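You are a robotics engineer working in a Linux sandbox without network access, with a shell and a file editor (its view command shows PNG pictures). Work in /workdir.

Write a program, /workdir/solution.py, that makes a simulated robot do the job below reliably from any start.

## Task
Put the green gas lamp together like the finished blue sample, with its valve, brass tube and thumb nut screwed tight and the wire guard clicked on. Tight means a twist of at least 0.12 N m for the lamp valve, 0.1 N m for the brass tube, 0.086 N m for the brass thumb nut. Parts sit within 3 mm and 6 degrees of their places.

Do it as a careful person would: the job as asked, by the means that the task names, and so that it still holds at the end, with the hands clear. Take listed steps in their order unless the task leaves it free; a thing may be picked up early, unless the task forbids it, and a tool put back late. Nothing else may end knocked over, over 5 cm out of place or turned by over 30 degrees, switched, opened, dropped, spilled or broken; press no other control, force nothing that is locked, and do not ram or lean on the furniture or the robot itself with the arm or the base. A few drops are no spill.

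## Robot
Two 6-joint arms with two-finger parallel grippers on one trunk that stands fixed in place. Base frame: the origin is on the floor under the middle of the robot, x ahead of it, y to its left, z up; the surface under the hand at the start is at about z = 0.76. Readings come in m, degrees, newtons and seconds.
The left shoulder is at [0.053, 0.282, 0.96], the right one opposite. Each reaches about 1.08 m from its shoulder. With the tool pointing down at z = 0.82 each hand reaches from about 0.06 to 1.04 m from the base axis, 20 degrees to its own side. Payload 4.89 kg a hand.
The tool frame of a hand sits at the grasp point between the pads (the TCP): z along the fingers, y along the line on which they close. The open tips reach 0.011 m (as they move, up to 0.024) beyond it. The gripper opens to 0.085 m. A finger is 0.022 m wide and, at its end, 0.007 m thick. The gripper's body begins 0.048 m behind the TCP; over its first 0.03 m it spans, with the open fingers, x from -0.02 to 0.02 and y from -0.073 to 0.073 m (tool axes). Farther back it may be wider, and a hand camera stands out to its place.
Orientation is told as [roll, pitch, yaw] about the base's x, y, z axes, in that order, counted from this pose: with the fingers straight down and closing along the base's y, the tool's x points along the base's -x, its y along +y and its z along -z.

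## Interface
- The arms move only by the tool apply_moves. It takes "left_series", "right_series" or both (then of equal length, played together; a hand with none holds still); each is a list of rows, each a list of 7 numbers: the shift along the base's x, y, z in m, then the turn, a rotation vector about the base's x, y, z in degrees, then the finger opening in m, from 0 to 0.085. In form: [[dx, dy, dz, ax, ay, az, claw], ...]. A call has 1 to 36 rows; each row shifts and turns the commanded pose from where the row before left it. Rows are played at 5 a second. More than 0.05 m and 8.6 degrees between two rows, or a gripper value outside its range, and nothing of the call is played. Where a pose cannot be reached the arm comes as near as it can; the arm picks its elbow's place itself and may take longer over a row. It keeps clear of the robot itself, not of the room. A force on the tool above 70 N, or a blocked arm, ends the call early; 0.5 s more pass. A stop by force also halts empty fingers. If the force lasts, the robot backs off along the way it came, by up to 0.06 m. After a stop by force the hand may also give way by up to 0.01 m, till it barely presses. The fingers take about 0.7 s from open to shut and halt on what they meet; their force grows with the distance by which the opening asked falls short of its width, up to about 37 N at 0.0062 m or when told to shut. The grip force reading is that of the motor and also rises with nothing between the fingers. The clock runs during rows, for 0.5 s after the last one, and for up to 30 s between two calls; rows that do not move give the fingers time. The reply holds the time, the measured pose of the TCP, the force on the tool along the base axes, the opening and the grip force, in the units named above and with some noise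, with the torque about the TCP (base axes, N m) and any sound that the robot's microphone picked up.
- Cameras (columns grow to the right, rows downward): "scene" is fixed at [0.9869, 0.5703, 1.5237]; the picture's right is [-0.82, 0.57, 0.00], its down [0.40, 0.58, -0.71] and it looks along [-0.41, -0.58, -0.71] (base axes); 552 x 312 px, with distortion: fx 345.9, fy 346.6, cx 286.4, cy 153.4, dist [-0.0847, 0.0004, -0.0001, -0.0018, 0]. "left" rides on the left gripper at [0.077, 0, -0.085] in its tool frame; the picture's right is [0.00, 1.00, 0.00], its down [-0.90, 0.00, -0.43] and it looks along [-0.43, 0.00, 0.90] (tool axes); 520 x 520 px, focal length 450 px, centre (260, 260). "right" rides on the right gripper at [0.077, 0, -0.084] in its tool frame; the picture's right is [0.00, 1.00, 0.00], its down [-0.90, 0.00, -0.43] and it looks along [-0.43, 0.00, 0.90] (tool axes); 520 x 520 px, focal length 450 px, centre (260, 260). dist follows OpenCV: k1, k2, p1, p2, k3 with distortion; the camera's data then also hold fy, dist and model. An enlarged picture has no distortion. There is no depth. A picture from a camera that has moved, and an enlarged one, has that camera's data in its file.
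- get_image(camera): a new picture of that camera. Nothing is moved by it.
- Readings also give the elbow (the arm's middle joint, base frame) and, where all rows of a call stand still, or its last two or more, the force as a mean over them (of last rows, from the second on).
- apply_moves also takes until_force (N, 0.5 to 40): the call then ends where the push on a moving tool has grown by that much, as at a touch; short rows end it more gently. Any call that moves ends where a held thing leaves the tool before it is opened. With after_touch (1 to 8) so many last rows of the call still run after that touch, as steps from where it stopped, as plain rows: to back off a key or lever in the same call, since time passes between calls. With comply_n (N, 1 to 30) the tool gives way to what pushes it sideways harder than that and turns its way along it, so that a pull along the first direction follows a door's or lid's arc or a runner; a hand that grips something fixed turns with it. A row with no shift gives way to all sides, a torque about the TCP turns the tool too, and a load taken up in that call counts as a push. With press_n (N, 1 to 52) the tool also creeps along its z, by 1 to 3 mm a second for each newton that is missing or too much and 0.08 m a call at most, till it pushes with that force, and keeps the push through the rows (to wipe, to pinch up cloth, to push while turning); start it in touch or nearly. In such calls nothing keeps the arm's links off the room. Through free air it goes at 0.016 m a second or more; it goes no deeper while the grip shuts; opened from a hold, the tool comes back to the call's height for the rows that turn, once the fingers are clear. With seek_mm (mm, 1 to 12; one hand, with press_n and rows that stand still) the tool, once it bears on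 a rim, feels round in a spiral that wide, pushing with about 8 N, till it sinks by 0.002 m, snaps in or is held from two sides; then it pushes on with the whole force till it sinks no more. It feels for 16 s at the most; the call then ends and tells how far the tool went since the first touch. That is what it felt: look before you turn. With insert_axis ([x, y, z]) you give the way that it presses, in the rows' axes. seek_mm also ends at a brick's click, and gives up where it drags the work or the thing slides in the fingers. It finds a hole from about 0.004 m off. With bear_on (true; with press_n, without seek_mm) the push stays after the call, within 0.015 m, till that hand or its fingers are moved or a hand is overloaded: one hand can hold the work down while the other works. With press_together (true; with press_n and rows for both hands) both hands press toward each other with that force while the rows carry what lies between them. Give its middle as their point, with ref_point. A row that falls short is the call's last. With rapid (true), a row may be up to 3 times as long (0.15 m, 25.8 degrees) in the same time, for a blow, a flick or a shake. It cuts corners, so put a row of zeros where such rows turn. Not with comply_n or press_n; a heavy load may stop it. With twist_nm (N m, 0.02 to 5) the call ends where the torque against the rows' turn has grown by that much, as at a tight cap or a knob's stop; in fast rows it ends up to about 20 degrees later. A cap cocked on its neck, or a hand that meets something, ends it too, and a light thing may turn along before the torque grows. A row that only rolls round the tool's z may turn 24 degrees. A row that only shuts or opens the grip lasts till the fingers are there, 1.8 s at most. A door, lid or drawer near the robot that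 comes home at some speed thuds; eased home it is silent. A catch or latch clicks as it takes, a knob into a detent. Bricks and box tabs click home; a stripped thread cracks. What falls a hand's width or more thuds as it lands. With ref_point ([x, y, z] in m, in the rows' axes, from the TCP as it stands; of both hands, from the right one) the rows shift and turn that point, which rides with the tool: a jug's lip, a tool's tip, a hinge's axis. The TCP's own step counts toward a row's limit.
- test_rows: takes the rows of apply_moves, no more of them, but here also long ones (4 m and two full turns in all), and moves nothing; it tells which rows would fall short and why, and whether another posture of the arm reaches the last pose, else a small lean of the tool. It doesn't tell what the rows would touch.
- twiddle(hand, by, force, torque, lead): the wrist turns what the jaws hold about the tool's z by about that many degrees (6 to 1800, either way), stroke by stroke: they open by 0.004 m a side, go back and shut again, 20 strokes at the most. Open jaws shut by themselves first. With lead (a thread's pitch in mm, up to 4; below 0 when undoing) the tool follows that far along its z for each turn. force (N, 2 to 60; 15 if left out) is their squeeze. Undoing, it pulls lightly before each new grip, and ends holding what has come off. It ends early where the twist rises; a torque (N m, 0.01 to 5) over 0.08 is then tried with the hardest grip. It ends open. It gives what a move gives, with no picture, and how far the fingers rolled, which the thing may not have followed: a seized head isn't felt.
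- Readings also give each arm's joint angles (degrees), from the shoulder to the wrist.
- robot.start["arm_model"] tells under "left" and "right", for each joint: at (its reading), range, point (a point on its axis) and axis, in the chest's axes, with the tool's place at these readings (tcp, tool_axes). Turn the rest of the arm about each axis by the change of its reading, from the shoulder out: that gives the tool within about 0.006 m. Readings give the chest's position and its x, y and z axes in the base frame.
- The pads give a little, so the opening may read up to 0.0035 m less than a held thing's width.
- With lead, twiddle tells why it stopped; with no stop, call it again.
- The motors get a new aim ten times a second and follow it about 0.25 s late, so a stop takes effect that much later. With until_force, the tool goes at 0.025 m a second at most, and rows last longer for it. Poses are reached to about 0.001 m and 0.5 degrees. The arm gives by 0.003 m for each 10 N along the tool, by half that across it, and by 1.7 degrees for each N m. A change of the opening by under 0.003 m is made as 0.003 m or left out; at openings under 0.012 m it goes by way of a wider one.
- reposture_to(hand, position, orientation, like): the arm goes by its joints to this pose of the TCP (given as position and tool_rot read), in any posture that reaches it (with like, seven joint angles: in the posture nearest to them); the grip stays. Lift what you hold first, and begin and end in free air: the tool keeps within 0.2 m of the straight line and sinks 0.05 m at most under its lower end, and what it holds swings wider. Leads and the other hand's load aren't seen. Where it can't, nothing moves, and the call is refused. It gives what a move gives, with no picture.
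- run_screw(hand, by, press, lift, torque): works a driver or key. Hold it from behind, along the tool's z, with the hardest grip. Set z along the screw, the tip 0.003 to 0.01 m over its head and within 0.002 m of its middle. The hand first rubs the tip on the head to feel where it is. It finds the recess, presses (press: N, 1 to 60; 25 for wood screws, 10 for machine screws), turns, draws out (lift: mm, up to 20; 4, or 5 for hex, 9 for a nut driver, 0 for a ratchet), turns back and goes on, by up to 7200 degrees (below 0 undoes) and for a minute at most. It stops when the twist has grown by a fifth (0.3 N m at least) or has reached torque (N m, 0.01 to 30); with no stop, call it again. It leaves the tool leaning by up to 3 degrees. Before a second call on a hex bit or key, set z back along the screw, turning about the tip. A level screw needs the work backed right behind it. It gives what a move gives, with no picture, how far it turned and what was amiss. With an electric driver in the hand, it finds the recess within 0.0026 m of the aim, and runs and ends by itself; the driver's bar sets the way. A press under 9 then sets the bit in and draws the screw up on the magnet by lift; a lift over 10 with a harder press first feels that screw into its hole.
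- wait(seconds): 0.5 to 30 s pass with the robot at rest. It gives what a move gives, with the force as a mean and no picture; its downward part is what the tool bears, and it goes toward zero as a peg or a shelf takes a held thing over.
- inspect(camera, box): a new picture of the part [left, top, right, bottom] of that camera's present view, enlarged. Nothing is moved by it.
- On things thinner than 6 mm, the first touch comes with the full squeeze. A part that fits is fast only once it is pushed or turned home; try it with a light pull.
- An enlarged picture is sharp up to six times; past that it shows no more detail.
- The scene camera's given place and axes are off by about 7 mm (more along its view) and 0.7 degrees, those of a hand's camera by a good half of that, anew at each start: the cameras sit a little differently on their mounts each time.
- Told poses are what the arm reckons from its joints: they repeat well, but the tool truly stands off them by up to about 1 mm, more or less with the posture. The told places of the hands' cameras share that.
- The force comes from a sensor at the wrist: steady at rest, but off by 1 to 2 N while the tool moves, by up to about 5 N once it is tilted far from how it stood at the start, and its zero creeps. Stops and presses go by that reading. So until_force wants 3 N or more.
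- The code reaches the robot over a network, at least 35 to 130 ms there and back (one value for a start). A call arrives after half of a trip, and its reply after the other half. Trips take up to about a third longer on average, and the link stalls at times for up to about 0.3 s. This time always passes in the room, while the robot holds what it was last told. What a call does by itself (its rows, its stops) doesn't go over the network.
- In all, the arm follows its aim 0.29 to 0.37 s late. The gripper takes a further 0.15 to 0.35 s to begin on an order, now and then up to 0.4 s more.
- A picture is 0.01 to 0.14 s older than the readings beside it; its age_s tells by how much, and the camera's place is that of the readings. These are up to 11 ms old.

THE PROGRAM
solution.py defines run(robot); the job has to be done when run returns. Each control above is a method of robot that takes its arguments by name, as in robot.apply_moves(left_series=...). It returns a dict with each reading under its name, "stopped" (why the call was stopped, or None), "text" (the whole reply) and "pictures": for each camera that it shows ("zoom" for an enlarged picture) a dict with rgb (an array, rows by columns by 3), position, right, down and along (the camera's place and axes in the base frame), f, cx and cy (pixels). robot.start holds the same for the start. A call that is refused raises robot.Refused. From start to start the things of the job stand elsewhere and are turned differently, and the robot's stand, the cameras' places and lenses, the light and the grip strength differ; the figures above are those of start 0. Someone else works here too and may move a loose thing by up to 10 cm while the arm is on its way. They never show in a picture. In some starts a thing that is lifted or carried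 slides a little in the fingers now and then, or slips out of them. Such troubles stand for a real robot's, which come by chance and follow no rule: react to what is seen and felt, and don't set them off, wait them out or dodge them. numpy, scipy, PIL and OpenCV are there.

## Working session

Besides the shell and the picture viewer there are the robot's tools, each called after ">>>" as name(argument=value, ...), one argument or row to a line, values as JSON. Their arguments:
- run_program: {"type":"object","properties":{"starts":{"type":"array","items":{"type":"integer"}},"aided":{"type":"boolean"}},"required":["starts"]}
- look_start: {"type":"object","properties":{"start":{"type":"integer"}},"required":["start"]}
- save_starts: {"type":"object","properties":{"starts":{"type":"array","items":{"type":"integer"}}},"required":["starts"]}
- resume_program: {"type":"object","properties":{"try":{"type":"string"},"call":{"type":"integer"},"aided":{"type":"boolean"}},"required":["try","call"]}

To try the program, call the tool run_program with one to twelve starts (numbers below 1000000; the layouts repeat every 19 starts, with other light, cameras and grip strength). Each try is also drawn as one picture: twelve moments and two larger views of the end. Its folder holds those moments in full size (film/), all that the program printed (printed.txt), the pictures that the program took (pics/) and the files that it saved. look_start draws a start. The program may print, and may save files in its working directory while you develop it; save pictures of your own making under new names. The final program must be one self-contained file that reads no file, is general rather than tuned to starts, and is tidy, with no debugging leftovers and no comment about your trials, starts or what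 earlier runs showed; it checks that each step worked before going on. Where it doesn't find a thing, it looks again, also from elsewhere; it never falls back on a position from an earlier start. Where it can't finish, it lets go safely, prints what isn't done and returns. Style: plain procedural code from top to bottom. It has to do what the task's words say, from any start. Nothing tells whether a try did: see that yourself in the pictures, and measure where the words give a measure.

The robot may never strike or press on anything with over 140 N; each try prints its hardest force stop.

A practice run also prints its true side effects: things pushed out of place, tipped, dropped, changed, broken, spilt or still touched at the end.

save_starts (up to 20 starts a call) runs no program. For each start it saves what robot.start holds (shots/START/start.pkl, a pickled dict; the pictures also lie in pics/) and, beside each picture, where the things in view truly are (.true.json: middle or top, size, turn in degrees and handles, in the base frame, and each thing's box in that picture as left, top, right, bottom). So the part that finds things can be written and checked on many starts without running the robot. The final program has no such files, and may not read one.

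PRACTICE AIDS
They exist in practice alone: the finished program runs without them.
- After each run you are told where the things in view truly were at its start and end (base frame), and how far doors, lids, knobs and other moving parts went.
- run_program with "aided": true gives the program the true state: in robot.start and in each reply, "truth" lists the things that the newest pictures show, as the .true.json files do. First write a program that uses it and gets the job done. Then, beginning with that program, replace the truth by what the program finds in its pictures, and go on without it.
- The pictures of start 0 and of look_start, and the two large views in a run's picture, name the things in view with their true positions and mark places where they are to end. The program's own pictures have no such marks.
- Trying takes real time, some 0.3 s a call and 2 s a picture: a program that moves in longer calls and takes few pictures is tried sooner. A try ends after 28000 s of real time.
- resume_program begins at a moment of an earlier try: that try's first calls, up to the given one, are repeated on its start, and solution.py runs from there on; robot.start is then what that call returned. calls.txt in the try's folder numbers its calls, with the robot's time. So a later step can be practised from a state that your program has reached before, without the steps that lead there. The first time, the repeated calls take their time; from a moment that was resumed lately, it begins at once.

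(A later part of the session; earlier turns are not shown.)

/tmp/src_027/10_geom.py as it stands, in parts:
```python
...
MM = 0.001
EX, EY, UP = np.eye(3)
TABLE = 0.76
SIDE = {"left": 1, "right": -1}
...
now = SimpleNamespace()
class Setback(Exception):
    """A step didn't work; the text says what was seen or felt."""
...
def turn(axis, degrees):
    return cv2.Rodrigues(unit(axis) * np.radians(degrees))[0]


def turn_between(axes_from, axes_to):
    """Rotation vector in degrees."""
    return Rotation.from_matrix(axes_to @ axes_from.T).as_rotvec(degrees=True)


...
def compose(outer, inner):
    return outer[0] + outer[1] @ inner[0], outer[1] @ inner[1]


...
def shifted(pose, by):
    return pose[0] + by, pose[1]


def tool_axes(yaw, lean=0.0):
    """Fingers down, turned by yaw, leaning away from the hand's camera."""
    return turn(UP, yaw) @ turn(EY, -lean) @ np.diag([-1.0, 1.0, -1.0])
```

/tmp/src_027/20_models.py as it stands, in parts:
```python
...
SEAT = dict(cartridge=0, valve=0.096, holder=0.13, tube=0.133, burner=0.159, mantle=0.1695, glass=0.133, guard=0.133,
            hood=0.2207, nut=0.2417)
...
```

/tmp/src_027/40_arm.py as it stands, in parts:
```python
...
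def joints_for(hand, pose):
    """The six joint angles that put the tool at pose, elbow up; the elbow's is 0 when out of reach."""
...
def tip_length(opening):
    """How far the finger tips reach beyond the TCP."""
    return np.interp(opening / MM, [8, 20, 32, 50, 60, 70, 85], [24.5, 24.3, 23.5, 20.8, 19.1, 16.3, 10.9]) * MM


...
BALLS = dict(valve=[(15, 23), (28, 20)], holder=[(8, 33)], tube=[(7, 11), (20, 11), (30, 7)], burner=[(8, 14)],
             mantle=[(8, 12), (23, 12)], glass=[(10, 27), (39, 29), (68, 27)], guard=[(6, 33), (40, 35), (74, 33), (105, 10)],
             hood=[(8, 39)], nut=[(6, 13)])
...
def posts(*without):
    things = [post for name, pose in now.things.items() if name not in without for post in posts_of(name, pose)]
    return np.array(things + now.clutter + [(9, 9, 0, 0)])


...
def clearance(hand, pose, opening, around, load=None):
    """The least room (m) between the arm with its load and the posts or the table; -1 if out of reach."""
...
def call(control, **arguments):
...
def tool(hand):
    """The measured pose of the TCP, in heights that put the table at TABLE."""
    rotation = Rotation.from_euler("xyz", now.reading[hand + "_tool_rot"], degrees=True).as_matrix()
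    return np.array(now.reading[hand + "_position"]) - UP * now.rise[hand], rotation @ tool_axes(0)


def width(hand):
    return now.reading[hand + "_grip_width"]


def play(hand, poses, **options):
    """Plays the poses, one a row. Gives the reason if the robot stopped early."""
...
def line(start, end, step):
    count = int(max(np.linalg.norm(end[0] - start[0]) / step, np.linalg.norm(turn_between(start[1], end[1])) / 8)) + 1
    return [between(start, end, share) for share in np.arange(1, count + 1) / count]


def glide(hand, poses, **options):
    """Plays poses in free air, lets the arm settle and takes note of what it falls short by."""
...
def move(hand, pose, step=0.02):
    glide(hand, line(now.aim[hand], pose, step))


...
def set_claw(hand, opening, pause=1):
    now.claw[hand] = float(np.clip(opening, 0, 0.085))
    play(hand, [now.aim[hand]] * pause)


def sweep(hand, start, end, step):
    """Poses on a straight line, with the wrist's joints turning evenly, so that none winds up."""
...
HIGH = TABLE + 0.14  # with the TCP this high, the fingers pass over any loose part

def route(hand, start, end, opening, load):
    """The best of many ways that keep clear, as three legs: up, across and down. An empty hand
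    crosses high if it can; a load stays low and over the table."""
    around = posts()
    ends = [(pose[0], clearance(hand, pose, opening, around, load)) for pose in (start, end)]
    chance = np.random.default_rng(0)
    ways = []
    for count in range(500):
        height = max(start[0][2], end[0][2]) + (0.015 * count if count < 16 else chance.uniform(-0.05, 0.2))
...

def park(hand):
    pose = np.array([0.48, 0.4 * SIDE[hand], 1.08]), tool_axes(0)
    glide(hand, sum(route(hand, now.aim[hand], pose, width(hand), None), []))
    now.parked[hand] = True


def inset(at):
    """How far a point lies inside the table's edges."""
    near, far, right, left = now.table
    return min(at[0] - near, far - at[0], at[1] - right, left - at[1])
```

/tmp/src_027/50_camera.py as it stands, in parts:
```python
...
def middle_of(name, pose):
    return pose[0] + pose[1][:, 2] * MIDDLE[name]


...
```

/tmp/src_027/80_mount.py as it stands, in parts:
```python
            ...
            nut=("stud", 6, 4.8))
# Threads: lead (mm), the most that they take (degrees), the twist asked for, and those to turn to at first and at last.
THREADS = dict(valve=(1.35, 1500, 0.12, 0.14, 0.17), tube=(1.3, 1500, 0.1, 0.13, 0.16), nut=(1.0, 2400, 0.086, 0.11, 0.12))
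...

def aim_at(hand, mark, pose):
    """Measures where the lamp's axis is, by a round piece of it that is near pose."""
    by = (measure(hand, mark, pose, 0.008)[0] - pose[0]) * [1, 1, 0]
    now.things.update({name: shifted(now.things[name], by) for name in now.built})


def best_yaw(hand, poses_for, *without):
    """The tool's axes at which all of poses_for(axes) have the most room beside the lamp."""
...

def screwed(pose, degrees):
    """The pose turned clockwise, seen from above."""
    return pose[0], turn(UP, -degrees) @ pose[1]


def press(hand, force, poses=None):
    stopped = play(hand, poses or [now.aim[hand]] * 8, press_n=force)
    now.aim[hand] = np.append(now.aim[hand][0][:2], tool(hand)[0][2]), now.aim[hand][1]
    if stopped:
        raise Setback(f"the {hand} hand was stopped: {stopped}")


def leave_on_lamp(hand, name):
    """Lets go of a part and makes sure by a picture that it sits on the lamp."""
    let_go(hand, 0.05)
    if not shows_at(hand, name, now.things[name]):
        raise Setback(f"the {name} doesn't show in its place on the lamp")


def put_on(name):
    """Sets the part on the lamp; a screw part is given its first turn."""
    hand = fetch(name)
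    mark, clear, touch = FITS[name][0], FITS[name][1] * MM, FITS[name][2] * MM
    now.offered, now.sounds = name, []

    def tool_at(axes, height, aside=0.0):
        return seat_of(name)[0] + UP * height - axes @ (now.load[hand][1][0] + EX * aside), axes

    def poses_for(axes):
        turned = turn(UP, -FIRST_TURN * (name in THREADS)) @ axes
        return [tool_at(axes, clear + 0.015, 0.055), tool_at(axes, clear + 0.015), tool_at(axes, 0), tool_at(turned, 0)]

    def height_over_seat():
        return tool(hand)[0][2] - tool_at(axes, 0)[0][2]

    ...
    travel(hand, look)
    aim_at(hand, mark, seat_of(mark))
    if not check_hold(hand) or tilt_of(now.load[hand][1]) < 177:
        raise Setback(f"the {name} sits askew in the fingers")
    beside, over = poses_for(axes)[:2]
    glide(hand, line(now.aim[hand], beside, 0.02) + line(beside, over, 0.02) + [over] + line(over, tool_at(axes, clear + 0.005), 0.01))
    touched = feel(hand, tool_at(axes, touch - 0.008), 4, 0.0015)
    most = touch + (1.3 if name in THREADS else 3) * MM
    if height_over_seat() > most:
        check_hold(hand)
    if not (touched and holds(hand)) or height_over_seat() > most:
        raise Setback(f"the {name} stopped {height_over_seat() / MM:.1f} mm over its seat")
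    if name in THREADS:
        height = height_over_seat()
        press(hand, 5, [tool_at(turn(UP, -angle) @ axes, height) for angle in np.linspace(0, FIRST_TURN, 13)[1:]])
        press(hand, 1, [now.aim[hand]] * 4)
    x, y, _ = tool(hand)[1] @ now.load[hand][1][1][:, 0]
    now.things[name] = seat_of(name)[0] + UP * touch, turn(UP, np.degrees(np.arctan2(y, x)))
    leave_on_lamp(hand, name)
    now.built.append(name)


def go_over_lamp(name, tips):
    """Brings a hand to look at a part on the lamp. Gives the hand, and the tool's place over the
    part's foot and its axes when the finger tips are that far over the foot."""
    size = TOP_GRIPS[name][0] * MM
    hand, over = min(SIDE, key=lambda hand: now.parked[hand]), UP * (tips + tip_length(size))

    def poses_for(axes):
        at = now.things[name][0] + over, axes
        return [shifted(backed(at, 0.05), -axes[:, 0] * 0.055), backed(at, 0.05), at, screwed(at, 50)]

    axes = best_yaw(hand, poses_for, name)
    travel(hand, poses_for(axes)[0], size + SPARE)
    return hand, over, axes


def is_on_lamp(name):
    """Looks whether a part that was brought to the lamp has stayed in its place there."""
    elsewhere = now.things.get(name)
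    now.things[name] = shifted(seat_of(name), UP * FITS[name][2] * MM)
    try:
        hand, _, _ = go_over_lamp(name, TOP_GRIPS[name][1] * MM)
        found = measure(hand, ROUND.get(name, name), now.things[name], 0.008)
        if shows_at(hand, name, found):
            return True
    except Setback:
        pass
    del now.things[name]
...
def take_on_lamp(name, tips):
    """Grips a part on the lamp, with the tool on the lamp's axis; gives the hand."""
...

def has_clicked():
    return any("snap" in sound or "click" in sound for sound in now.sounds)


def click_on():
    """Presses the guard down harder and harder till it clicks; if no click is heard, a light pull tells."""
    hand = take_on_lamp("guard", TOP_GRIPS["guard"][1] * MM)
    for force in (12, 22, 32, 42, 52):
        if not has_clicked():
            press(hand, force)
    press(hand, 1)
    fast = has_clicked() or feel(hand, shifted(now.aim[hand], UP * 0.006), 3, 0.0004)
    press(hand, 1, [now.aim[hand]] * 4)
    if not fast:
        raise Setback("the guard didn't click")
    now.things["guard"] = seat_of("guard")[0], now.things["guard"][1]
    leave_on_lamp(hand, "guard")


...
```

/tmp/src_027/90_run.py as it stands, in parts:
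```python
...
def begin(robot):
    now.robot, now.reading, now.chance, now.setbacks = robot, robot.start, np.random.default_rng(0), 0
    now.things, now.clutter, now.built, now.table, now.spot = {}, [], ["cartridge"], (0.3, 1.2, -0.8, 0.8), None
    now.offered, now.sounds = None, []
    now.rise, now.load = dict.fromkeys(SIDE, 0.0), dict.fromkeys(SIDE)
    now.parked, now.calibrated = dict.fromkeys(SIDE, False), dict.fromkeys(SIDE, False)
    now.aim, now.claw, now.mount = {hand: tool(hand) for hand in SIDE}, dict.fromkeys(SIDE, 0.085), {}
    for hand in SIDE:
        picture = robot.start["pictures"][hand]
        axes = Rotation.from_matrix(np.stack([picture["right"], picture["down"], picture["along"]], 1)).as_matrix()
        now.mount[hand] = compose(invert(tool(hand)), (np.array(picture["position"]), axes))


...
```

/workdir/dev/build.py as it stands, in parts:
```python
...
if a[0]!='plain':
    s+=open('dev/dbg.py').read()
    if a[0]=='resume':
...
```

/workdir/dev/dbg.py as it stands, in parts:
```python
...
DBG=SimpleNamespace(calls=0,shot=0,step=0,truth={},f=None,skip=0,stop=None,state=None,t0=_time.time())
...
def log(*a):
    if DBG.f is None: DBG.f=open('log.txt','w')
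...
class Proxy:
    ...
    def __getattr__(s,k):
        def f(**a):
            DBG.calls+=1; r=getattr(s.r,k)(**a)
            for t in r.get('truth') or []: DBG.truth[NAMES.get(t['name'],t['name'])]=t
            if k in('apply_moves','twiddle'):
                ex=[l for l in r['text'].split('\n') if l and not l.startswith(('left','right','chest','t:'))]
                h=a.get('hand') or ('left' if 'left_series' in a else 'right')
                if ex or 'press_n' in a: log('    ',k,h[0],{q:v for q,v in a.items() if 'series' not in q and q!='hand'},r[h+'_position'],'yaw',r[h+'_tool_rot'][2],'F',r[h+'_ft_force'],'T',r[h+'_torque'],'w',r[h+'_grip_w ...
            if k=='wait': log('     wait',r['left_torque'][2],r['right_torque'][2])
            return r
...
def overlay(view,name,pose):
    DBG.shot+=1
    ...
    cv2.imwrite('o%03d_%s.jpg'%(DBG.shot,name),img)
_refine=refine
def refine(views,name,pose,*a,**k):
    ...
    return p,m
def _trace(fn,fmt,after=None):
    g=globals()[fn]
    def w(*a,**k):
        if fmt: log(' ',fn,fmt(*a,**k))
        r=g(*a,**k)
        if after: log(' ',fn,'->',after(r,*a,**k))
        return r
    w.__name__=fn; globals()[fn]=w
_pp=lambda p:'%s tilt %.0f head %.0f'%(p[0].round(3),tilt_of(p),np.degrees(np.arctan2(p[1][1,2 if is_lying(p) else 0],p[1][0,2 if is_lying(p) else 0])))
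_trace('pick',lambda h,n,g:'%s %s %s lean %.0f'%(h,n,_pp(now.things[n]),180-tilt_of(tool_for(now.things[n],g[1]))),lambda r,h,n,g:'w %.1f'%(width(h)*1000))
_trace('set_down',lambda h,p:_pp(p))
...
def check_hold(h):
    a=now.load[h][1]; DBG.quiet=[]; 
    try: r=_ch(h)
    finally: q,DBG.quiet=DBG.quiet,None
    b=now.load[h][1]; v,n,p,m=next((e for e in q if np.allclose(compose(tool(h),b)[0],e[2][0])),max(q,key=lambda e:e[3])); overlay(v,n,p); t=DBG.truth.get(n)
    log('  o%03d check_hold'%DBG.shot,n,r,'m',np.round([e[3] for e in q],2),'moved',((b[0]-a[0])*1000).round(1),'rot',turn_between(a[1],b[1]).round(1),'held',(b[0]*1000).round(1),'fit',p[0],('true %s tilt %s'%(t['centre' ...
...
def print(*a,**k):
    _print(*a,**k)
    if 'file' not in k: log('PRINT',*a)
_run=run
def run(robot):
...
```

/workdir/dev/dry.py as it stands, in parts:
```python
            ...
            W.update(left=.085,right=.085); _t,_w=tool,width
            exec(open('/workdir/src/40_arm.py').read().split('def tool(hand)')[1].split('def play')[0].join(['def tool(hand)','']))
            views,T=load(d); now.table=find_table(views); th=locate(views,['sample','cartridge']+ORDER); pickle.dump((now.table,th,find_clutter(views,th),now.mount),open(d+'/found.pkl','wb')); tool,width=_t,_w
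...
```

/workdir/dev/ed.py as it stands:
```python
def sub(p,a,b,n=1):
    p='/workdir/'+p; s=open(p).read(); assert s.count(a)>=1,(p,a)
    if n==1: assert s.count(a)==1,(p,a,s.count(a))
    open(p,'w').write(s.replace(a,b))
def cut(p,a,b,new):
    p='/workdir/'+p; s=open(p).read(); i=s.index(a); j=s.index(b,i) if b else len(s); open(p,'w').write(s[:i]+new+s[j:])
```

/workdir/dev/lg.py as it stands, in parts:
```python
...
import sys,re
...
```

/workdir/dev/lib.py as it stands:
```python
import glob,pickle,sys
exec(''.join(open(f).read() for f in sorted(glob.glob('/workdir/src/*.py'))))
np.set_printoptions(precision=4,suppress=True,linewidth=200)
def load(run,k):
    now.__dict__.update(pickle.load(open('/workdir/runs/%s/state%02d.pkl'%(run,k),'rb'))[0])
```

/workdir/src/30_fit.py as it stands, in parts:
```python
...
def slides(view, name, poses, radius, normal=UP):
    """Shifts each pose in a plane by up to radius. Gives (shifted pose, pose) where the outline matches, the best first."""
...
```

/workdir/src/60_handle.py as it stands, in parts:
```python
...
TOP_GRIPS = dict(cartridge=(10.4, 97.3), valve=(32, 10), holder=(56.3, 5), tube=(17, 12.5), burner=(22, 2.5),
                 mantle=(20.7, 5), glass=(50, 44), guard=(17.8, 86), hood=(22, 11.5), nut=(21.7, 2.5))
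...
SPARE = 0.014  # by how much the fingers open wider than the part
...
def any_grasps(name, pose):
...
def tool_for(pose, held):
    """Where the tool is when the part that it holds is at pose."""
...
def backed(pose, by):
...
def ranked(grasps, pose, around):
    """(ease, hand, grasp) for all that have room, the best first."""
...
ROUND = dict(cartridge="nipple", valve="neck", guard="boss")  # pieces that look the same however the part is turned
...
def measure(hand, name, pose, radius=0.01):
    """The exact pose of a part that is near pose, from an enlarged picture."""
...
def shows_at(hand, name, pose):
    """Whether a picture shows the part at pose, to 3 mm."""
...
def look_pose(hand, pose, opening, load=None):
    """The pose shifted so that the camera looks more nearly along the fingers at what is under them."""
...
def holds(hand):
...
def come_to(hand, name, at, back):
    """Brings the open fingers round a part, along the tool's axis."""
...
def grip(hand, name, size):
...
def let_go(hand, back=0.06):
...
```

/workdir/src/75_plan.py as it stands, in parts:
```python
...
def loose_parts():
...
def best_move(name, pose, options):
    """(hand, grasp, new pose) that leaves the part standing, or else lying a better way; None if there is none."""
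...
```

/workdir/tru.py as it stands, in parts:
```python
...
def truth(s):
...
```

```bash
cd /workdir && PYTHONPATH=dev python3 - <<'E'
from ed import *
P='src/80_mount.py'
cut(P,'# Threads:','def aim_at(','''# Threads: the lead (mm), the most turn that they take (degrees), the twist asked for and the twist to turn to (N m).
THREADS = dict(valve=(1.5, 1500, 0.12, 0.19), tube=(1.35, 1500, 0.1, 0.17), nut=(1.0, 2400, 0.086, 0.16))
FIRST_TURN, LAST_TURN = 90, 60  # degrees that are kept for starting a thread and for tightening it
OVER_KNOB = 0.027  # finger tips this high over the valve's foot pass over its knob


def seat_of(name, proud=0.0):
    return now.things["cartridge"][0] + UP * (SEAT[name] + proud), now.things["cartridge"][1]


''')
cut(P,'def leave_on_lamp(','def put_on(','''def leave_on_lamp(hand, name):
    """Lets go of a part and makes sure by a picture that it sits on the lamp."""
    now.things[name] = seat_of(name, now.proud)
    let_go(hand, 0.05)
    if not shows_at(hand, name, now.things[name]):
        raise Setback(f"the {name} doesn't show in its place on the lamp")


''')
sub(P,'now.offered, now.sounds = name, []','now.offered, now.proud, now.sounds = name, touch, []')
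cut(P,'''    if height_over_seat() > most:
        check_hold''','def has_clicked(','''    if height_over_seat() > most:
        check_hold(hand)
    if touched and most < height_over_seat() < clear + 0.002:
        press(hand, 6, seek_mm=2)
        press(hand, 1)
    if not (touched and holds(hand)) or height_over_seat() > most:
        raise Setback(f"the {name} stopped {height_over_seat() / MM:.1f} mm over its seat")
    if name in THREADS:
        start, axis = now.aim[hand], compose(now.aim[hand], now.load[hand][1])[0]
        press(hand, 5, [screwed(start, angle, axis) for angle in np.linspace(0, FIRST_TURN, 13)[1:]])
        press(hand, 1, [now.aim[hand]] * 4)
    leave_on_lamp(hand, name)
    now.built.append(name)


def go_over_lamp(name, tips):
    """Brings a hand to look at a part on the lamp. Gives the hand, and the tool's place over the
    part's foot and its axes when the finger tips are that far over the foot."""
    size = TOP_GRIPS[name][0] * MM
    hand, over = min(SIDE, key=lambda hand: now.parked[hand]), UP * (tips + tip_length(size))
    now.things[name] = seat_of(name, now.proud)

    def poses_for(axes):
        at = now.things[name][0] + over, axes
        return [shifted(backed(at, 0.05), -axes[:, 0] * 0.055), backed(at, 0.05), at, screwed(at, 50), screwed(at, -50)]

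    axes = best_yaw(hand, poses_for, name)
    travel(hand, poses_for(axes)[0], size + SPARE)
    return hand, over, axes


def is_on_lamp(name):
    """Looks whether a part that was brought to the lamp has stayed in its place there."""
    elsewhere = now.things.get(name)
    try:
        hand, _, _ = go_over_lamp(name, TOP_GRIPS[name][1] * MM)
        found = measure(hand, ROUND.get(name, name), now.things[name], 0.008)
        if shows_at(hand, name, found):
            return True
    except Setback:
        pass
    del now.things[name]
    if elsewhere is not None:
        now.things[name] = elsewhere
    return False


def reach_round(name, tips):
    """Brings open fingers round a part on the lamp, with the tool on the lamp's axis; gives the hand."""
    hand, over, axes = go_over_lamp(name, tips)
    aim_at(hand, ROUND.get(name, name), now.things[name])
    come_to(hand, name, (now.things[name][0] + over, axes), 0.05)
    return hand


def free_turn(hand, way):
    """How many degrees the tool can turn from where it is: clockwise if way is 1, else the other way."""
    around, roll = posts(*now.built), joints_for(hand, now.aim[hand])[5]
    for degrees in range(10, 360, 10):
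        pose = screwed(now.aim[hand], way * degrees)
        if abs(joints_for(hand, pose)[5] - roll) > degrees + 5 or clearance(hand, pose, width(hand), around) < 0.004:
            return degrees - 10


def tighten(name):
    """Screws a part down in strokes, never turning it back, then on in small steps while the wrist measures the twist."""
    lead, most, asked, aimed = THREADS[name]
    size, tips = TOP_GRIPS[name][0] * MM, OVER_KNOB if name == "valve" else TOP_GRIPS[name][1] * MM
    hand = reach_round(name, tips)
    back, ahead = free_turn(hand, -1), free_turn(hand, 1)
    axes, stroke = screwed(now.aim[hand], -back)[1], back + ahead - LAST_TURN

    def tool_at(degrees, sunk=0.0):
        return screwed((seat_of(name, max(now.proud - sunk, 0))[0] + UP * (tips + tip_length(size)), axes), degrees)

    for _ in range(int(most / stroke) + 1):
        play(hand, [screwed(now.aim[hand], -angle) for angle in np.linspace(0, back, int(back / 22) + 2)[1:]])
        move(hand, tool_at(0))
        rest = now.reading[hand + "_torque"][2]
        grip(hand, name, size)
        angles = np.linspace(0, stroke, int(stroke / 6) + 1)[1:]
        seated = play(hand, [tool_at(angle, lead * MM * angle / 360) for angle in angles], twist_nm=0.06)
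        back = turn_between(tool(hand)[1], axes)[2] % 360 if seated else stroke
        now.proud = max(now.proud - lead * MM * back / 360, 0)
        if seated:
            break
        set_claw(hand, size + SPARE)
    else:
        raise Setback(f"the {name} turns on without getting tight")
    twist = 0
    for _ in range(LAST_TURN // 3 - 4):
        press(hand, 5, [screwed(now.aim[hand], 3)] * 3)
        twist = max(twist, now.reading[hand + "_torque"][2] - rest)
        if twist > aimed:
            break
    press(hand, 1, [now.aim[hand]] * 4)
    now.proud = 0.0
    leave_on_lamp(hand, name)
    if twist < asked + 0.03:
        raise Setback(f"the {name} only came to a twist of {twist:.2f} N m")


''')
sub(P,'''def screwed(pose, degrees):
    """The pose turned clockwise, seen from above."""
    return pose[0], turn(UP, -degrees) @ pose[1]


def press(hand, force, poses=None):
    stopped = play(hand, poses or [now.aim[hand]] * 8, press_n=force)
    now.aim[hand] = np.append(now.aim[hand][0][:2], tool(hand)[0][2]), now.aim[hand][1]
    if stopped:
''','''def screwed(pose, degrees, axis=None):
    """The pose turned clockwise, seen from above, on the spot or about the vertical through the point axis."""
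    spin = turn(UP, -degrees)
    return pose[0] if axis is None else axis + spin @ (pose[0] - axis), spin @ pose[1]


def press(hand, force, poses=None, **seek):
    stopped = play(hand, poses or [now.aim[hand]] * 8, press_n=force, **seek)
    now.aim[hand] = tool(hand) if seek else (np.append(now.aim[hand][0][:2], tool(hand)[0][2]), now.aim[hand][1])
    if stopped and not seek:
''')
sub(P,'''    hand = take_on_lamp("guard", TOP_GRIPS["guard"][1] * MM)
''','''    hand = reach_round("guard", TOP_GRIPS["guard"][1] * MM)
    grip(hand, "guard", TOP_GRIPS["guard"][0] * MM)
''')
sub(P,'''    now.things["guard"] = seat_of("guard")[0], now.things["guard"][1]
''','''    now.proud = 0.0
''')
sub('src/90_run.py','now.offered, now.sounds = None, []','now.offered, now.proud, now.sounds = None, 0.0, []')

D='dev/dbg.py'
cut(D,'_refine=refine','def _trace(','''_refine=refine; DBG.fits=[]
def refine(views,name,pose,*a,**k):
    p,m=_refine(views,name,pose,*a,**k)
    if 'hues' not in views[0]: DBG.fits.append((views[0],name,p,m))
    return p,m
def _looks(fn):
    g=globals()[fn]
    def w(h,name,pose,*a):
        DBG.fits=[]; r='-'; t0=_time.process_time()
        try: r=g(h,name,pose,*a); return r
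        finally:
            if DBG.fits:
                q,DBG.fits=DBG.fits,[]; v,n,p,m=max(q,key=lambda e:e[3]); overlay(v,n,p); t=DBG.truth.get(n)
                log('   o%03d %s %s'%(DBG.shot,fn,n),r if fn=='shows_at' else '',p[0],'d',((middle_of(n,p)-middle_of(n,pose))*1000).round(1),turn_between(pose[1],p[1]).round(0),'m',' '.join('%.2f'%e[3] for e in q)[:40],'cpu %.1f'%(_time.process_time()-t0),('true %s tilt %s'%(t['centre'],t['tilt'])) if t else '')
    globals()[fn]=w
for _f in ('measure','shows_at','sighting'): _looks(_f)
''')
sub(D,"a=now.load[h][1]; DBG.quiet=[]; ","a=now.load[h][1]; DBG.fits=[]")
sub(D,"finally: q,DBG.quiet=DBG.quiet,None","finally: q,DBG.fits=DBG.fits,[]")
sub(D,"lambda r,h,n,g:'w %.1f'%(width(h)*1000)","lambda r,h,n,g:'%s w %.1f'%(r,width(h)*1000)")
sub(D,"if ex or 'press_n' in a:","if ex or 'press_n' in a or 'twist_nm' in a:")

A='src/40_arm.py'
cut(A,'def route(','def park(','''def route(hand, start, end, openings, load):
    """The best of many ways that keep clear, as three legs: up, across and down; the fingers have one
    opening on the first and another on the rest. An empty hand crosses high if it can; a load stays
    low and over the table."""
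    around = posts()
    ends = [(pose[0], clearance(hand, pose, opening, around, load)) for pose, opening in zip((start, end), openings)]
    via = np.tile([start[0], start[0], end[0], end[0]], (900, 1, 1))
    via[:, 1:3, 2] = max(start[0][2], end[0][2]) + np.r_[np.arange(16) * 0.015, now.chance.uniform(-0.05, 0.2, 884)][:, None]
    via[500:, 1:3, 2] = via[500:, ::3, 2] + now.chance.uniform(0, 0.25, (400, 2))
    via[16:, 1:3] += now.chance.normal([-0.04, 0, 0], [0.06, 0.06, 0.02], (884, 2, 3))
    lengths = np.linalg.norm(np.diff(via, axis=1), axis=2)
    low = (via[:, 1:3, 2].min(1) < HIGH) * (not load)
    costs = lengths.sum(1) + 2 * lengths[:, 1] * low + np.repeat([0, 0.06, 0.25], [16, 484, 400])

    def is_clear(pose, opening, margin):
        need = min([margin] + [max(room, -0.004) - 0.002 + 0.15 * np.linalg.norm(pose[0] - at) for at, room in ends])
        far_from_ends = min(np.linalg.norm(pose[0] - at) for at, _ in ends) > 0.03
        if load and far_from_ends:
            at, axes = compose(pose, load[1])
            lowest = min(at[2] + axes[2, 2] * h * MM - r * MM for h, r in BALLS[load[0]])
            if lowest < TABLE + 0.01 or inset(at) < 0.02:
                return False
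        return clearance(hand, pose, opening, around, load) >= need

    step = 0.025 if load else 0.04
    for margin in (0.025, 0.012):
        for way in via[np.argsort(costs)]:
            first, second = (way[1], start[1]), (way[2], end[1])
            if not (is_clear(first, max(openings), margin) and is_clear(second, openings[1], margin)):
                continue
            legs = [line(start, first, step), sweep(hand, first, second, step), line(second, end, step)]
            if all(is_clear(pose, opening, margin) for leg, opening in zip(legs, (openings[0], max(openings), openings[1])) for pose in leg):
                return [leg + leg[-1:] for leg in legs]
    raise Setback(f"no clear way for the {hand} hand")


def travel(hand, pose, opening=None):
    """A longer move round whatever is in the way. The other hand makes room first. Down among the
    parts it goes by feel, since one of them may have been moved."""
    for other in SIDE:
        if other != hand and not now.parked[other]:
            park(other)
    now.parked[hand] = False
    up, across, down = route(hand, now.aim[hand], pose, (width(hand), opening or width(hand)), now.load[hand])
    if opening and abs(opening - width(hand)) > 2 * MM:
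        glide(hand, up)
        up, now.claw[hand] = [], float(opening)
    hanging = np.linalg.norm(now.load[hand][1][0]) if now.load[hand] else 0
    if pose[0][2] - hanging > HIGH or across[-1][0][2] - pose[0][2] < 0.01:
        glide(hand, up + across + down)
    else:
        count = sum(at[2] - hanging > HIGH for at, _ in down)
        glide(hand, up + across + down[:count])
        glide(hand, down[count:], until_force=10)


''')
sub(A,'pose, width(hand), None), []))','pose, [width(hand)] * 2, None), []))')
E
cat > /tmp/r.py <<'E'
exec(open('/workdir/dev/lib.py').read())
import time
fails=0;n=0;T=0
for run,k in (('027_start24',17),('027_start24',5),('027_start35',15),('027_start34',21),('027_start21',21),('027_start29',5)):
  load(run,k)
  for name in loose_parts():
    pose=now.things[name]
    opts=ranked(any_grasps(name,pose),pose,posts(name))
    for e,hand,(size,held) in opts[::max(1,len(opts)//3)]:
        p=look_pose(hand,backed(tool_for(pose,held),.06),size+SPARE)
        s=(np.array([.66,SIDE[hand]*.11,1.15]),tool_axes(0,6))
        for a,b,o in ((p,s,(size+SPARE,.085)),(s,p,(.085,size+SPARE))):
            n+=1; t=time.time()
            try: route(hand,a,b,o,None)
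            except Setback as e: fails+=1; print(run,k,name,hand,a[0],b[0],joints_for(hand,p).round(0),clearance(hand,p,size+SPARE,posts()))
            T=max(T,time.time()-t)
print(n,fails,T)
E
python3 /tmp/r.py
```

```text
290 0 0.036051034927368164
```

```bash
cd /workdir && cat > /tmp/r.py <<'E'
exec(open('/workdir/dev/lib.py').read())
import time
load('027_start24',17)
pose=now.things['tube']
plan=best_move('tube',pose,ranked(any_grasps('tube',pose),pose,posts('tube')))
hand,(size,held),t=plan
p=look_pose(hand,backed(tool_for(pose,held),.06),size+SPARE)
for y in (.11,.33,.11,.33):
  t=time.time()
  try: r=route(hand,p,(np.array([.66,-y,1.15]),tool_axes(0,6)),(.031,.085),None); print('ok',r[0][-1][0],r[1][-1][0],time.time()-t)
  except Setback as e: print(e)
E
python3 /tmp/r.py
cat > exp/c.py <<'E'
def yaws(hand):
    now.robot.get_image(camera='scene'); now.robot.get_image(camera=hand)
    return ' '.join('%s %s'%(n[:3],DBG.truth[n]['yaw']) for n in now.built if n in DBG.truth)
def curve(name,steps):
    hand=reach_round(name,TOP_GRIPS[name][1]*MM); grip(hand,name,TOP_GRIPS[name][0]*MM)
    log('start',yaws(hand))
    for k,d in enumerate(steps):
        play(hand,[screwed(now.aim[hand],d)]*2)
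        t0=now.reading[hand+'_torque'][2]
        r=call('wait',seconds=0.5)
        log('turn',d,'yaw',r[hand+'_tool_rot'][2],'T',t0,r[hand+'_torque'][2],yaws(hand))
    let_go(hand); log('end',yaws(hand))
_mount=mount
def mount(name):
    _mount(name)
    if name==CURVE:
        curve(name,[-4]*8+[4]*12); raise SystemExit
CURVE='tube' if DBG.skip<20 else 'nut'
E
python3 dev/build.py resume runs/027_start32 23 extra=exp/c.py
```

```text
ok [ 0.7237 -0.1888  1.1423] [ 0.6662 -0.1428  1.1229] 0.0108489990234375
ok [ 0.7333 -0.2018  1.1066] [ 0.6419 -0.3483  1.125 ] 0.009927988052368164
ok [ 0.7082 -0.1922  1.1095] [ 0.6558 -0.1065  1.125 ] 0.012258768081665039
ok [ 0.7299 -0.1634  1.1032] [ 0.6837 -0.2838  1.1543] 0.010399580001831055
resume at call 391
1787 lines
```

>>> resume_program(
  try="027_start32",
  call=391,
  aided=true,
)

```text
start 32: the program ran to its end; ended at 1479 s after 121 calls; force stops 0; side effects: none; picture: runs/031_start32/film.png
truly, at the start (base frame, m): green gas cartridge middle [0.795, -0.004, 0.811], turned -82.0 degrees; glass holder middle [0.615, 0.111, 0.767], turned -109.0 degrees; clay burner middle [0.743, -0.151, 0.77], turned -50.0 degrees; gas mantle middle [0.679, -0.104, 0.776], turned 153.0 degrees; lamp glass middle [0.866, 0.142, 0.799], turned -79.0 degrees; green lamp hood middle [0.757, 0.168, 0.771], turned -86.0 degrees; lamp valve middle [0.674, -0.385, 0.774], turned -60.0 degrees; brass tube middle [0.652, 0.009, 0.768], turned -164.0 degrees; wire guard middle [0.658, 0.289, 0.786], turned -107.0 degrees; brass thumb nut middle [0.645, -0.158, 0.766], turned -163.0 degrees; finished blue gas lamp middle [0.86, -0.29, 0.887], turned -90.0 degrees; dial middle [0.92, 0.32, 0.808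], turned to 0.0 degrees (shut 0.0, open 355.0); kitchen timer middle [0.92, 0.32, 0.777], turned -110.0 degrees
truly, at the end (base frame, m): green gas cartridge middle [0.774, 0.001, 0.811], turned -86.0 degrees; glass holder middle [0.759, 0.0, 0.898], turned -75.0 degrees; clay burner middle [0.759, 0.001, 0.93], turned -111.0 degrees; gas mantle middle [0.759, 0.001, 0.946], turned 88.0 degrees; lamp glass middle [0.759, 0.0, 0.932], turned -4.0 degrees; green lamp hood middle [0.759, 0.0, 0.991], turned -7.0 degrees; lamp valve middle [0.755, -0.005, 0.878], turned -39.0 degrees; brass tube middle [0.759, 0.0, 0.911], turned 76.0 degrees; wire guard middle [0.759, 0.0, 0.95], turned 95.0 degrees; brass thumb nut middle [0.719, -0.098, 0.771], turned -158.0 degrees
truly, parts that move: dial turns from 0 (shut) to 355 (open) degrees: 0 at the start, 0 to 0 on the way, 0 at the end
Setback: the nut has slipped out of the fingers.
Setback: the nut has slipped out of the fingers.
Setback: no way to move the nut.
Setback: no way to move the nut.
Setback: no way to move the nut.
Setback: no way to move the nut.
Giving up: too many setbacks.
Not done: nut.
```

```bash
cd /workdir; python3 dev/lg.py $(ls -d runs/* | tail -1) | grep -v " wait " | cut -c1-230
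```

```text
391 STEP 23 mount (nut,) real 1
391 put_on nut
391 pick right nut [0.645 -0.158 0.76] tilt 0 head 0 lean 0
396 o001 measure nut [0.6452 -0.1574 0.7603] d [-0.2 0.4 0.3] [-0. 0. 0.] m 0.82 0.29 0.31 cpu 0.1 true [0.645, -0.158, 0.766] tilt 0
398 feel False left [0.29 -0.21 0.2]
399 o002 shows_at nut True [0.6448 -0.1575 0.7605] d [-0.3 -0.1 0.5] [-0. 0. 0.] m 0.94 0.94 0.53 0.36 cpu 0.1 true [0.645, -0.158, 0.766] tilt 0
401 pick -> True w 22.0
402 mv r {} [0.6453, -0.1579, 0.8923] yaw 15.1 F [0.3, -0.5, -1.0] T [0.08, 0.04, -0.03] w 0.0 stopped in row 4 (right hand): the held thing left the tool
402 PRINT Setback: the nut has slipped out of the fingers.
402 empty_hands
414 table [0.59 1.155 -0.66 0.395] sample [845 -290] | cartridge [759 -1] | valve [759 -1] err 6 | holder [759 -1] err 1 | tube [759 -1] err 1 | burner [759 -1] err 2 | mantle [759 -1] err 2 | glass [759 -1] err 1 
417 o003 measure nut [0.7584 -0.0036 1.0065] d [-0.7 -2.9 -0.] [-0. -0. -0.] m 0.20 0.14 0.21 cpu 0.3 true [0.703, -0.154, 0.771] tilt 84
417 is_on_lamp -> False
417 put_on nut
417 pick right nut [0.708 -0.16 0.771] tilt 90 head 139 lean 30
422 o004 measure nut [0.7083 -0.1584 0.7707] d [0. 0.8 -0.1] [0. 1. 4.] m 0.52 0.54 0.52 0.55 0.41 0.42 0.33 0.43 cpu 1.0 true [0.703, -0.154, 0.771] tilt 84
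424 feel False left [-0.03 -0.31 -0.09]
425 o005 shows_at nut True [0.7085 -0.1587 0.7729] d [0.2 -0.3 2.1] [-0. -0. -0.] m 0.71 0.70 0.69 0.54 cpu 0.1 true [0.703, -0.154, 0.771] tilt 84
427 pick -> True w 22.0
427 set_down [0.66 -0.2 0.76] tilt 0 head 0
429 o006 check_hold nut True m [0.64 0.91 0.92 0.96 0.92] moved [-1.1 0.6 0.5] rot [-0.1 -5.3 0.5] held [10.4 0.6 27.9] fit [0.6603 -0.199 0.7957] true [0.659, -0.199, 0.802] tilt 5
431 mv r {until_force: 4} [0.6433, -0.2, 0.7844] yaw 0.6 F [2.6, 1.6, 0.3] w 0.022
431 feel True left [0.11 0.41 12.13]
434 o007 shows_at nut True [0.6592 -0.2002 0.7602] d [-0.9 -0.2 0.2] [0. -0. -0.] m 0.93 0.93 0.34 0.40 cpu 0.1 true [0.659, -0.2, 0.766] tilt 0
434 pick right nut [0.66 -0.2 0.76] tilt 0 head 0 lean 0
437 o008 measure nut [0.659 -0.2 0.7603] d [-1. 0. 0.3] [-0. 0. 0.] m 0.85 0.30 0.29 cpu 0.1 true [0.659, -0.2, 0.766] tilt 0
439 feel False left [0.7 -0.2 -0.09]
440 o009 shows_at nut True [0.6589 -0.2002 0.7605] d [-0. -0.2 0.5] [-0. 0. 0.] m 0.95 0.95 0.52 0.92 cpu 0.1 true [0.659, -0.2, 0.766] tilt 0
442 pick -> True w 22.0
443 mv r {} [0.6621, -0.1544, 0.9183] yaw 45.0 F [0.6, 1.2, -0.9] T [-0.16, 0.08, -0.02] w 0.0 stopped in row 5 (right hand): the held thing left the tool
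443 PRINT Setback: the nut has slipped out of the fingers.
443 empty_hands
455 table [0.59 1.155 -0.605 0.4] sample [844 -290] | nut [719 -96] L err 2
464 table [0.59 1.155 -0.725 0.4] sample [845 -290] | cartridge [760 -2] | valve [760 -2] err 6 | holder [760 -2] err 2 | tube [760 -2] err 2 | burner [760 -2] err 3 | mantle [760 -2] err 3 | glass [760 -2] err 2 |
467 o010 measure nut [0.7597 0.0009 1.0064] d [-0.7 2.4 -0.1] [-0. -0. -0.] m 0.26 0.22 0.21 cpu 0.3 true [0.719, -0.098, 0.771] tilt 90
467 is_on_lamp -> False
467 put_on nut
467 PRINT Setback: no way to move the nut.
467 empty_hands
478 table [0.59 1.155 -0.67 0.395] sample [845 -291] | cartridge [758 -1] | valve [758 -1] err 5 | holder [758 -1] err 1 | tube [758 -1] err 1 | burner [758 -1] err 2 | mantle [758 -1] err 2 | glass [758 -1] err 1 
481 o011 measure nut [0.7589 0.0005 1.0064] d [0.4 1.6 -0.1] [-0. 0. 0.] m 0.23 0.20 0.21 cpu 0.3 true [0.719, -0.098, 0.771] tilt 90
481 is_on_lamp -> False
481 put_on nut
481 PRINT Setback: no way to move the nut.
481 empty_hands
492 table [0.59 1.155 -0.62 0.395] sample [844 -290] | cartridge [758 -1] | valve [758 -1] err 5 | holder [758 -1] err 1 | tube [758 -1] err 1 | burner [758 -1] err 2 | mantle [758 -1] err 2 | glass [758 -1] err 1 
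495 o012 measure nut [0.7579 0.0008 1.0064] d [-0.2 1.4 -0.1] [-0. 0. -0.] m 0.25 0.21 0.26 cpu 0.3 true [0.719, -0.098, 0.771] tilt 90
495 is_on_lamp -> False
495 put_on nut
495 PRINT Setback: no way to move the nut.
495 empty_hands
506 table [0.59 1.155 -0.59 0.4] sample [845 -290] | cartridge [760 -1] | valve [760 -1] err 6 | holder [760 -1] err 1 | tube [760 -1] err 1 | burner [760 -1] err 2 | mantle [760 -1] err 2 | glass [760 -1] err 1 | 
509 o013 measure nut [0.7607 0.0008 1.0065] d [1.1 1.8 0.] [-0. -0. -0.] m 0.23 0.22 0.24 cpu 0.3 true [0.719, -0.098, 0.771] tilt 90
509 is_on_lamp -> False
509 put_on nut
509 PRINT Setback: no way to move the nut.
509 PRINT Giving up: too many setbacks.
509 empty_hands
511 PRINT Not done: nut.
511 END real 315
```

```bash
cd /workdir
PYTHONPATH=dev python3 - <<'E'
from ed import *
sub('dev/dbg.py',"""    if 'file' not in k: log('PRINT',*a)""","""    if 'file' not in k:
        log('PRINT',*a); pickle.dump(({k:v for k,v in now.__dict__.items() if k not in('robot','reading')},DBG.calls),open('state%d.pkl'%(1000+DBG.calls),'wb'))""")
E
python3 dev/build.py resume runs/027_start32 23 extra=exp/c.py
```

```text
resume at call 391
1788 lines
```

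>>> resume_program(
  try="027_start32",
  call=391,
  aided=true,
)

```text
start 32: the program ran to its end; ended at 1439 s after 169 calls; force stops 0; side effects: none; picture: runs/032_start32/film.png
truly, at the start (base frame, m): green gas cartridge middle [0.795, -0.004, 0.811], turned -82.0 degrees; glass holder middle [0.615, 0.111, 0.767], turned -109.0 degrees; clay burner middle [0.743, -0.151, 0.77], turned -50.0 degrees; gas mantle middle [0.679, -0.104, 0.776], turned 153.0 degrees; lamp glass middle [0.866, 0.142, 0.799], turned -79.0 degrees; green lamp hood middle [0.757, 0.168, 0.771], turned -86.0 degrees; lamp valve middle [0.674, -0.385, 0.774], turned -60.0 degrees; brass tube middle [0.652, 0.009, 0.768], turned -164.0 degrees; wire guard middle [0.658, 0.289, 0.786], turned -107.0 degrees; brass thumb nut middle [0.645, -0.158, 0.766], turned -163.0 degrees; finished blue gas lamp middle [0.86, -0.29, 0.887], turned -90.0 degrees; dial middle [0.92, 0.32, 0.808], turned to 0.0 degrees (shut 0.0, open 355.0); kitchen timer middle [0.92, 0.32, 0.777], turned -110.0 degrees
truly, at the end (base frame, m): green gas cartridge middle [0.774, 0.001, 0.811], turned -86.0 degrees; glass holder middle [0.759, 0.0, 0.898], turned -77.0 degrees; clay burner middle [0.759, 0.001, 0.93], turned -112.0 degrees; gas mantle middle [0.759, 0.001, 0.946], turned 86.0 degrees; lamp glass middle [0.759, 0.0, 0.932], turned -7.0 degrees; green lamp hood middle [0.759, 0.0, 0.991], turned -8.0 degrees; lamp valve middle [0.755, -0.005, 0.878], turned -39.0 degrees; brass tube middle [0.759, 0.0, 0.911], turned 75.0 degrees; wire guard middle [0.759, 0.0, 0.95], turned 93.0 degrees; brass thumb nut middle [0.759, 0.0, 1.008], turned 154.0 degrees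; marmalade jar middle [1.03, -0.05, 0.822], turned -90.0 degrees; finished blue gas lamp middle [0.86, -0.29, 0.887], turned -90.0 degrees; salt shaker middle [1.04, -0.17, 0.804], turned 90.0 degrees; pepper mill middle [1.02, -0.25, 0.85], turned 90.0 degrees; butter dish lid middle [1.06, 0.17, 0.804], turned 100.0 degrees
truly, parts that move: dial turns from 0 (shut) to 355 (open) degrees: 0 at the start, 0 to 0 on the way, 0 at the end
```

```bash
cd /workdir; python3 dev/lg.py $(ls -d runs/* | tail -1) | grep -v " wait " | cut -c1-230
```

```text
391 STEP 23 mount (nut,) real 1
391 put_on nut
391 pick right nut [0.645 -0.158 0.76] tilt 0 head 0 lean 0
396 o001 measure nut [0.6454 -0.1576 0.7604] d [0. 0.2 0.3] [-0. 0. -0.] m 0.85 0.26 0.34 cpu 0.1 true [0.645, -0.158, 0.766] tilt 0
398 feel False left [0.5 0.03 0.9]
399 o002 shows_at nut True [0.6449 -0.1577 0.7605] d [-0.4 -0.1 0.4] [-0. 1. 0.] m 0.92 0.92 0.36 0.60 cpu 0.1 true [0.645, -0.158, 0.766] tilt 0
401 pick -> True w 22.0
403 o003 measure stud [0.7588 -0.0001 1.0022] d [-0.5 1. 0.2] [-0. -0. 0.] m 0.69 0.76 0.29 cpu 0.1
404 o004 check_hold nut True m [0.77 0.77 0.77 0.77 0.76] moved [0.1 0.2 0.] rot [0. 0.6 0.] held [0.9 0.2 27.8] fit [0.7313 0.0454 1.0225] true [0.732, 0.046, 1.029] tilt 0
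406 mv r {until_force: 4} [0.7586, 0.0006, 1.0342] yaw 120.0 F [-0.2, 0.5, -1.8] w 0.022
406 feel True left [0.09 -0.16 8.21]
      twists 0.0
408 mv r {press_n: 1} [0.7594, 0.0, 1.034] yaw 29.9 F [1.4, 2.2, 1.3] T [0.04, -0.07, 0.0] w 0.022
411 o005 shows_at nut True [0.7588 -0.0002 1.0071] d [0.1 -0.1 0.6] [-0. 1. -0.] m 0.94 0.94 0.94 0.64 cpu 0.4 true [0.759, 0.0, 1.013] tilt 0
411 tighten nut cartridge -86.0 valve -39.0 holder -75.0 tube 76.0 burner -111.0 mantle 88.0 glass -4.0 guard 95.0 hood -7.0 nut -148.0
413 o006 measure nut [0.7591 0.0001 1.0069] d [0.3 0.2 0.4] [0. 0. 0.] m 0.85 0.20 0.27 cpu 0.3 true [0.759, 0.0, 1.013] tilt 0
415 feel False left [-0.48 0.09 -0.29]
419 mv r {twist_nm: 0.06} [0.7594, 0.0, 1.0318] yaw -37.5 F [0.2, -0.1, -3.2] T [0.03, 0.1, -0.01] w 0.0215
420 mv r {twist_nm: 0.06} [0.7595, 0.0001, 1.0317] yaw -80.1 F [-0.9, -0.4, -3.0] T [0.01, -0.04, 0.01] w 0.0215
425 mv r {twist_nm: 0.06} [0.7593, 0.0001, 1.0322] yaw -37.9 F [-0.6, -0.4, 0.1] T [0.03, -0.08, -0.01] w 0.022
426 mv r {twist_nm: 0.06} [0.7593, -0.0001, 1.032] yaw -80.3 F [0.3, -0.1, -0.6] T [0.01, 0.05, 0.0] w 0.022
431 mv r {twist_nm: 0.06} [0.7592, 0.0, 1.0312] yaw -37.7 F [-0.1, 0.0, -1.0] T [-0.01, -0.04, 0.0] w 0.0215
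432 mv r {twist_nm: 0.06} [0.7591, -0.0001, 1.031] yaw -79.9 F [0.1, -0.5, -0.2] T [0.06, 0.02, 0.0] w 0.0215
437 mv r {twist_nm: 0.06} [0.7589, 0.0001, 1.0307] yaw -37.7 F [1.2, 0.4, -0.1] T [-0.04, 0.15, 0.0] w 0.0215
438 mv r {twist_nm: 0.06} [0.7589, 0.0002, 1.0306] yaw -80.2 F [0.8, 0.8, 0.3] T [-0.1, 0.09, 0.01] w 0.0215
443 mv r {twist_nm: 0.06} [0.759, 0.0001, 1.0303] yaw -37.6 F [0.4, 0.2, -0.9] T [-0.03, 0.04, 0.0] w 0.0215
444 mv r {twist_nm: 0.06} [0.759, 0.0001, 1.0302] yaw -80.2 F [-0.1, 0.1, -0.4] T [0.0, -0.02, 0.01] w 0.0215
449 mv r {twist_nm: 0.06} [0.759, 0.0001, 1.0301] yaw -37.9 F [1.2, 1.0, 2.5] T [-0.13, 0.1, 0.0] w 0.0215
450 mv r {twist_nm: 0.06} [0.759, -0.0, 1.0299] yaw -80.4 F [0.7, 1.0, 2.2] T [-0.13, 0.02, -0.01] w 0.0215
455 mv r {twist_nm: 0.06} [0.7592, 0.0, 1.0285] yaw -37.8 F [0.1, -0.1, 0.1] T [-0.01, 0.0, -0.01] w 0.022
456 mv r {twist_nm: 0.06} [0.7591, -0.0001, 1.0283] yaw -80.1 F [-0.5, 0.6, -0.2] T [-0.1, -0.05, 0.0] w 0.022
461 mv r {twist_nm: 0.06} [0.7589, 0.0001, 1.0284] yaw 158.4 F [0.3, 1.2, -1.1] T [-0.15, 0.07, -0.05] w 0.0215 stopped in row 6 (right hand): the torque grew by the amount asked
      twists 0.1 0.14 0.18
465 mv r {press_n: 1} [0.7589, 0.0001, 1.0284] yaw 150.0 F [-0.1, 0.4, 2.3] T [-0.06, -0.04, 0.11] w 0.0215
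468 o007 shows_at nut True [0.7593 -0.0004 1.0023] d [0.1 -0.4 0.6] [-0. -1. -0.] m 0.88 0.88 0.67 0.46 cpu 0.4 true [0.759, 0.0, 1.008] tilt 0
468 tighten -> cartridge -86.0 valve -39.0 holder -75.0 tube 76.0 burner -111.0 mantle 88.0 glass -5.0 guard 94.0 hood -7.0 nut 166.0
470 o008 measure nut [0.7591 0.0004 1.002] d [-0. 0.3 0.3] [0. 0. 0.] m 0.84 0.33 0.24 cpu 0.3 true [0.759, 0.0, 1.008] tilt 0
472 feel False left [-0.45 -0.56 -0.49]
475 start car -86.0 val -39.0 hol -75.0 tub 76.0 bur -111.0 man 88.0 gla -5.0 gua 94.0 hoo -7.0 nut 166.0
479 turn -4 yaw -46.3 T -0.16 -0.1 car -86.0 val -38.0 hol -75.0 tub 76.0 bur -111.0 man 88.0 gla -5.0 gua 95.0 hoo -7.0 nut 166.0
483 turn -4 yaw -42.3 T -0.12 -0.07 car -86.0 val -38.0 hol -75.0 tub 76.0 bur -111.0 man 88.0 gla -4.0 gua 95.0 hoo -7.0 nut 169.0
487 turn -4 yaw -38.1 T -0.06 -0.04 car -86.0 val -39.0 hol -75.0 tub 76.0 bur -111.0 man 88.0 gla -4.0 gua 95.0 hoo -7.0 nut 174.0
491 turn -4 yaw -34.1 T 0.0 0.01 car -86.0 val -39.0 hol -75.0 tub 76.0 bur -111.0 man 88.0 gla -4.0 gua 95.0 hoo -7.0 nut 178.0
495 turn -4 yaw -30.0 T -0.01 0.0 car -86.0 val -39.0 hol -75.0 tub 76.0 bur -111.0 man 88.0 gla -4.0 gua 95.0 hoo -7.0 nut -178.0
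499 turn -4 yaw -25.9 T -0.02 -0.01 car -86.0 val -39.0 hol -75.0 tub 76.0 bur -111.0 man 88.0 gla -4.0 gua 95.0 hoo -7.0 nut -174.0
503 turn -4 yaw -22.2 T -0.01 0.0 car -86.0 val -39.0 hol -75.0 tub 76.0 bur -111.0 man 88.0 gla -4.0 gua 95.0 hoo -7.0 nut -170.0
507 turn -4 yaw -18.2 T -0.01 0.0 car -86.0 val -39.0 hol -75.0 tub 76.0 bur -111.0 man 88.0 gla -4.0 gua 95.0 hoo -7.0 nut -166.0
511 turn 4 yaw -21.9 T 0.02 0.01 car -86.0 val -39.0 hol -75.0 tub 76.0 bur -111.0 man 88.0 gla -4.0 gua 95.0 hoo -7.0 nut -170.0
515 turn 4 yaw -25.9 T 0.02 0.02 car -86.0 val -39.0 hol -75.0 tub 76.0 bur -111.0 man 88.0 gla -4.0 gua 95.0 hoo -7.0 nut -174.0
519 turn 4 yaw -29.9 T 0.01 0.01 car -86.0 val -39.0 hol -75.0 tub 76.0 bur -111.0 man 88.0 gla -4.0 gua 95.0 hoo -7.0 nut -178.0
523 turn 4 yaw -33.9 T 0.01 0.02 car -86.0 val -39.0 hol -75.0 tub 76.0 bur -111.0 man 88.0 gla -4.0 gua 95.0 hoo -7.0 nut 178.0
527 turn 4 yaw -37.9 T 0.12 0.08 car -86.0 val -37.0 hol -73.0 tub 78.0 bur -109.0 man 90.0 gla -4.0 gua 96.0 hoo -5.0 nut 172.0
531 turn 4 yaw -41.8 T 0.18 0.12 car -86.0 val -37.0 hol -73.0 tub 78.0 bur -109.0 man 90.0 gla -4.0 gua 96.0 hoo -5.0 nut 168.0
535 turn 4 yaw -45.7 T 0.21 0.14 car -86.0 val -39.0 hol -76.0 tub 76.0 bur -111.0 man 87.0 gla -6.0 gua 94.0 hoo -7.0 nut 165.0
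539 turn 4 yaw -49.8 T 0.28 0.19 car -86.0 val -39.0 hol -76.0 tub 75.0 bur -112.0 man 87.0 gla -6.0 gua 94.0 hoo -7.0 nut 161.0
543 turn 4 yaw -53.6 T 0.31 0.2 car -86.0 val -39.0 hol -76.0 tub 75.0 bur -112.0 man 87.0 gla -6.0 gua 94.0 hoo -8.0 nut 158.0
547 turn 4 yaw -57.6 T 0.36 0.24 car -86.0 val -39.0 hol -76.0 tub 75.0 bur -112.0 man 87.0 gla -6.0 gua 94.0 hoo -8.0 nut 156.0
551 turn 4 yaw -61.6 T 0.39 0.25 car -86.0 val -39.0 hol -76.0 tub 75.0 bur -112.0 man 87.0 gla -7.0 gua 93.0 hoo -8.0 nut 154.0
555 turn 4 yaw -65.7 T 0.33 0.22 car -86.0 val -39.0 hol -77.0 tub 75.0 bur -112.0 man 86.0 gla -7.0 gua 93.0 hoo -8.0 nut 154.0
559 end car -86.0 val -39.0 hol -77.0 tub 75.0 bur -112.0 man 86.0 gla -7.0 gua 93.0 hoo -8.0 nut 154.0
559 END real 626
```

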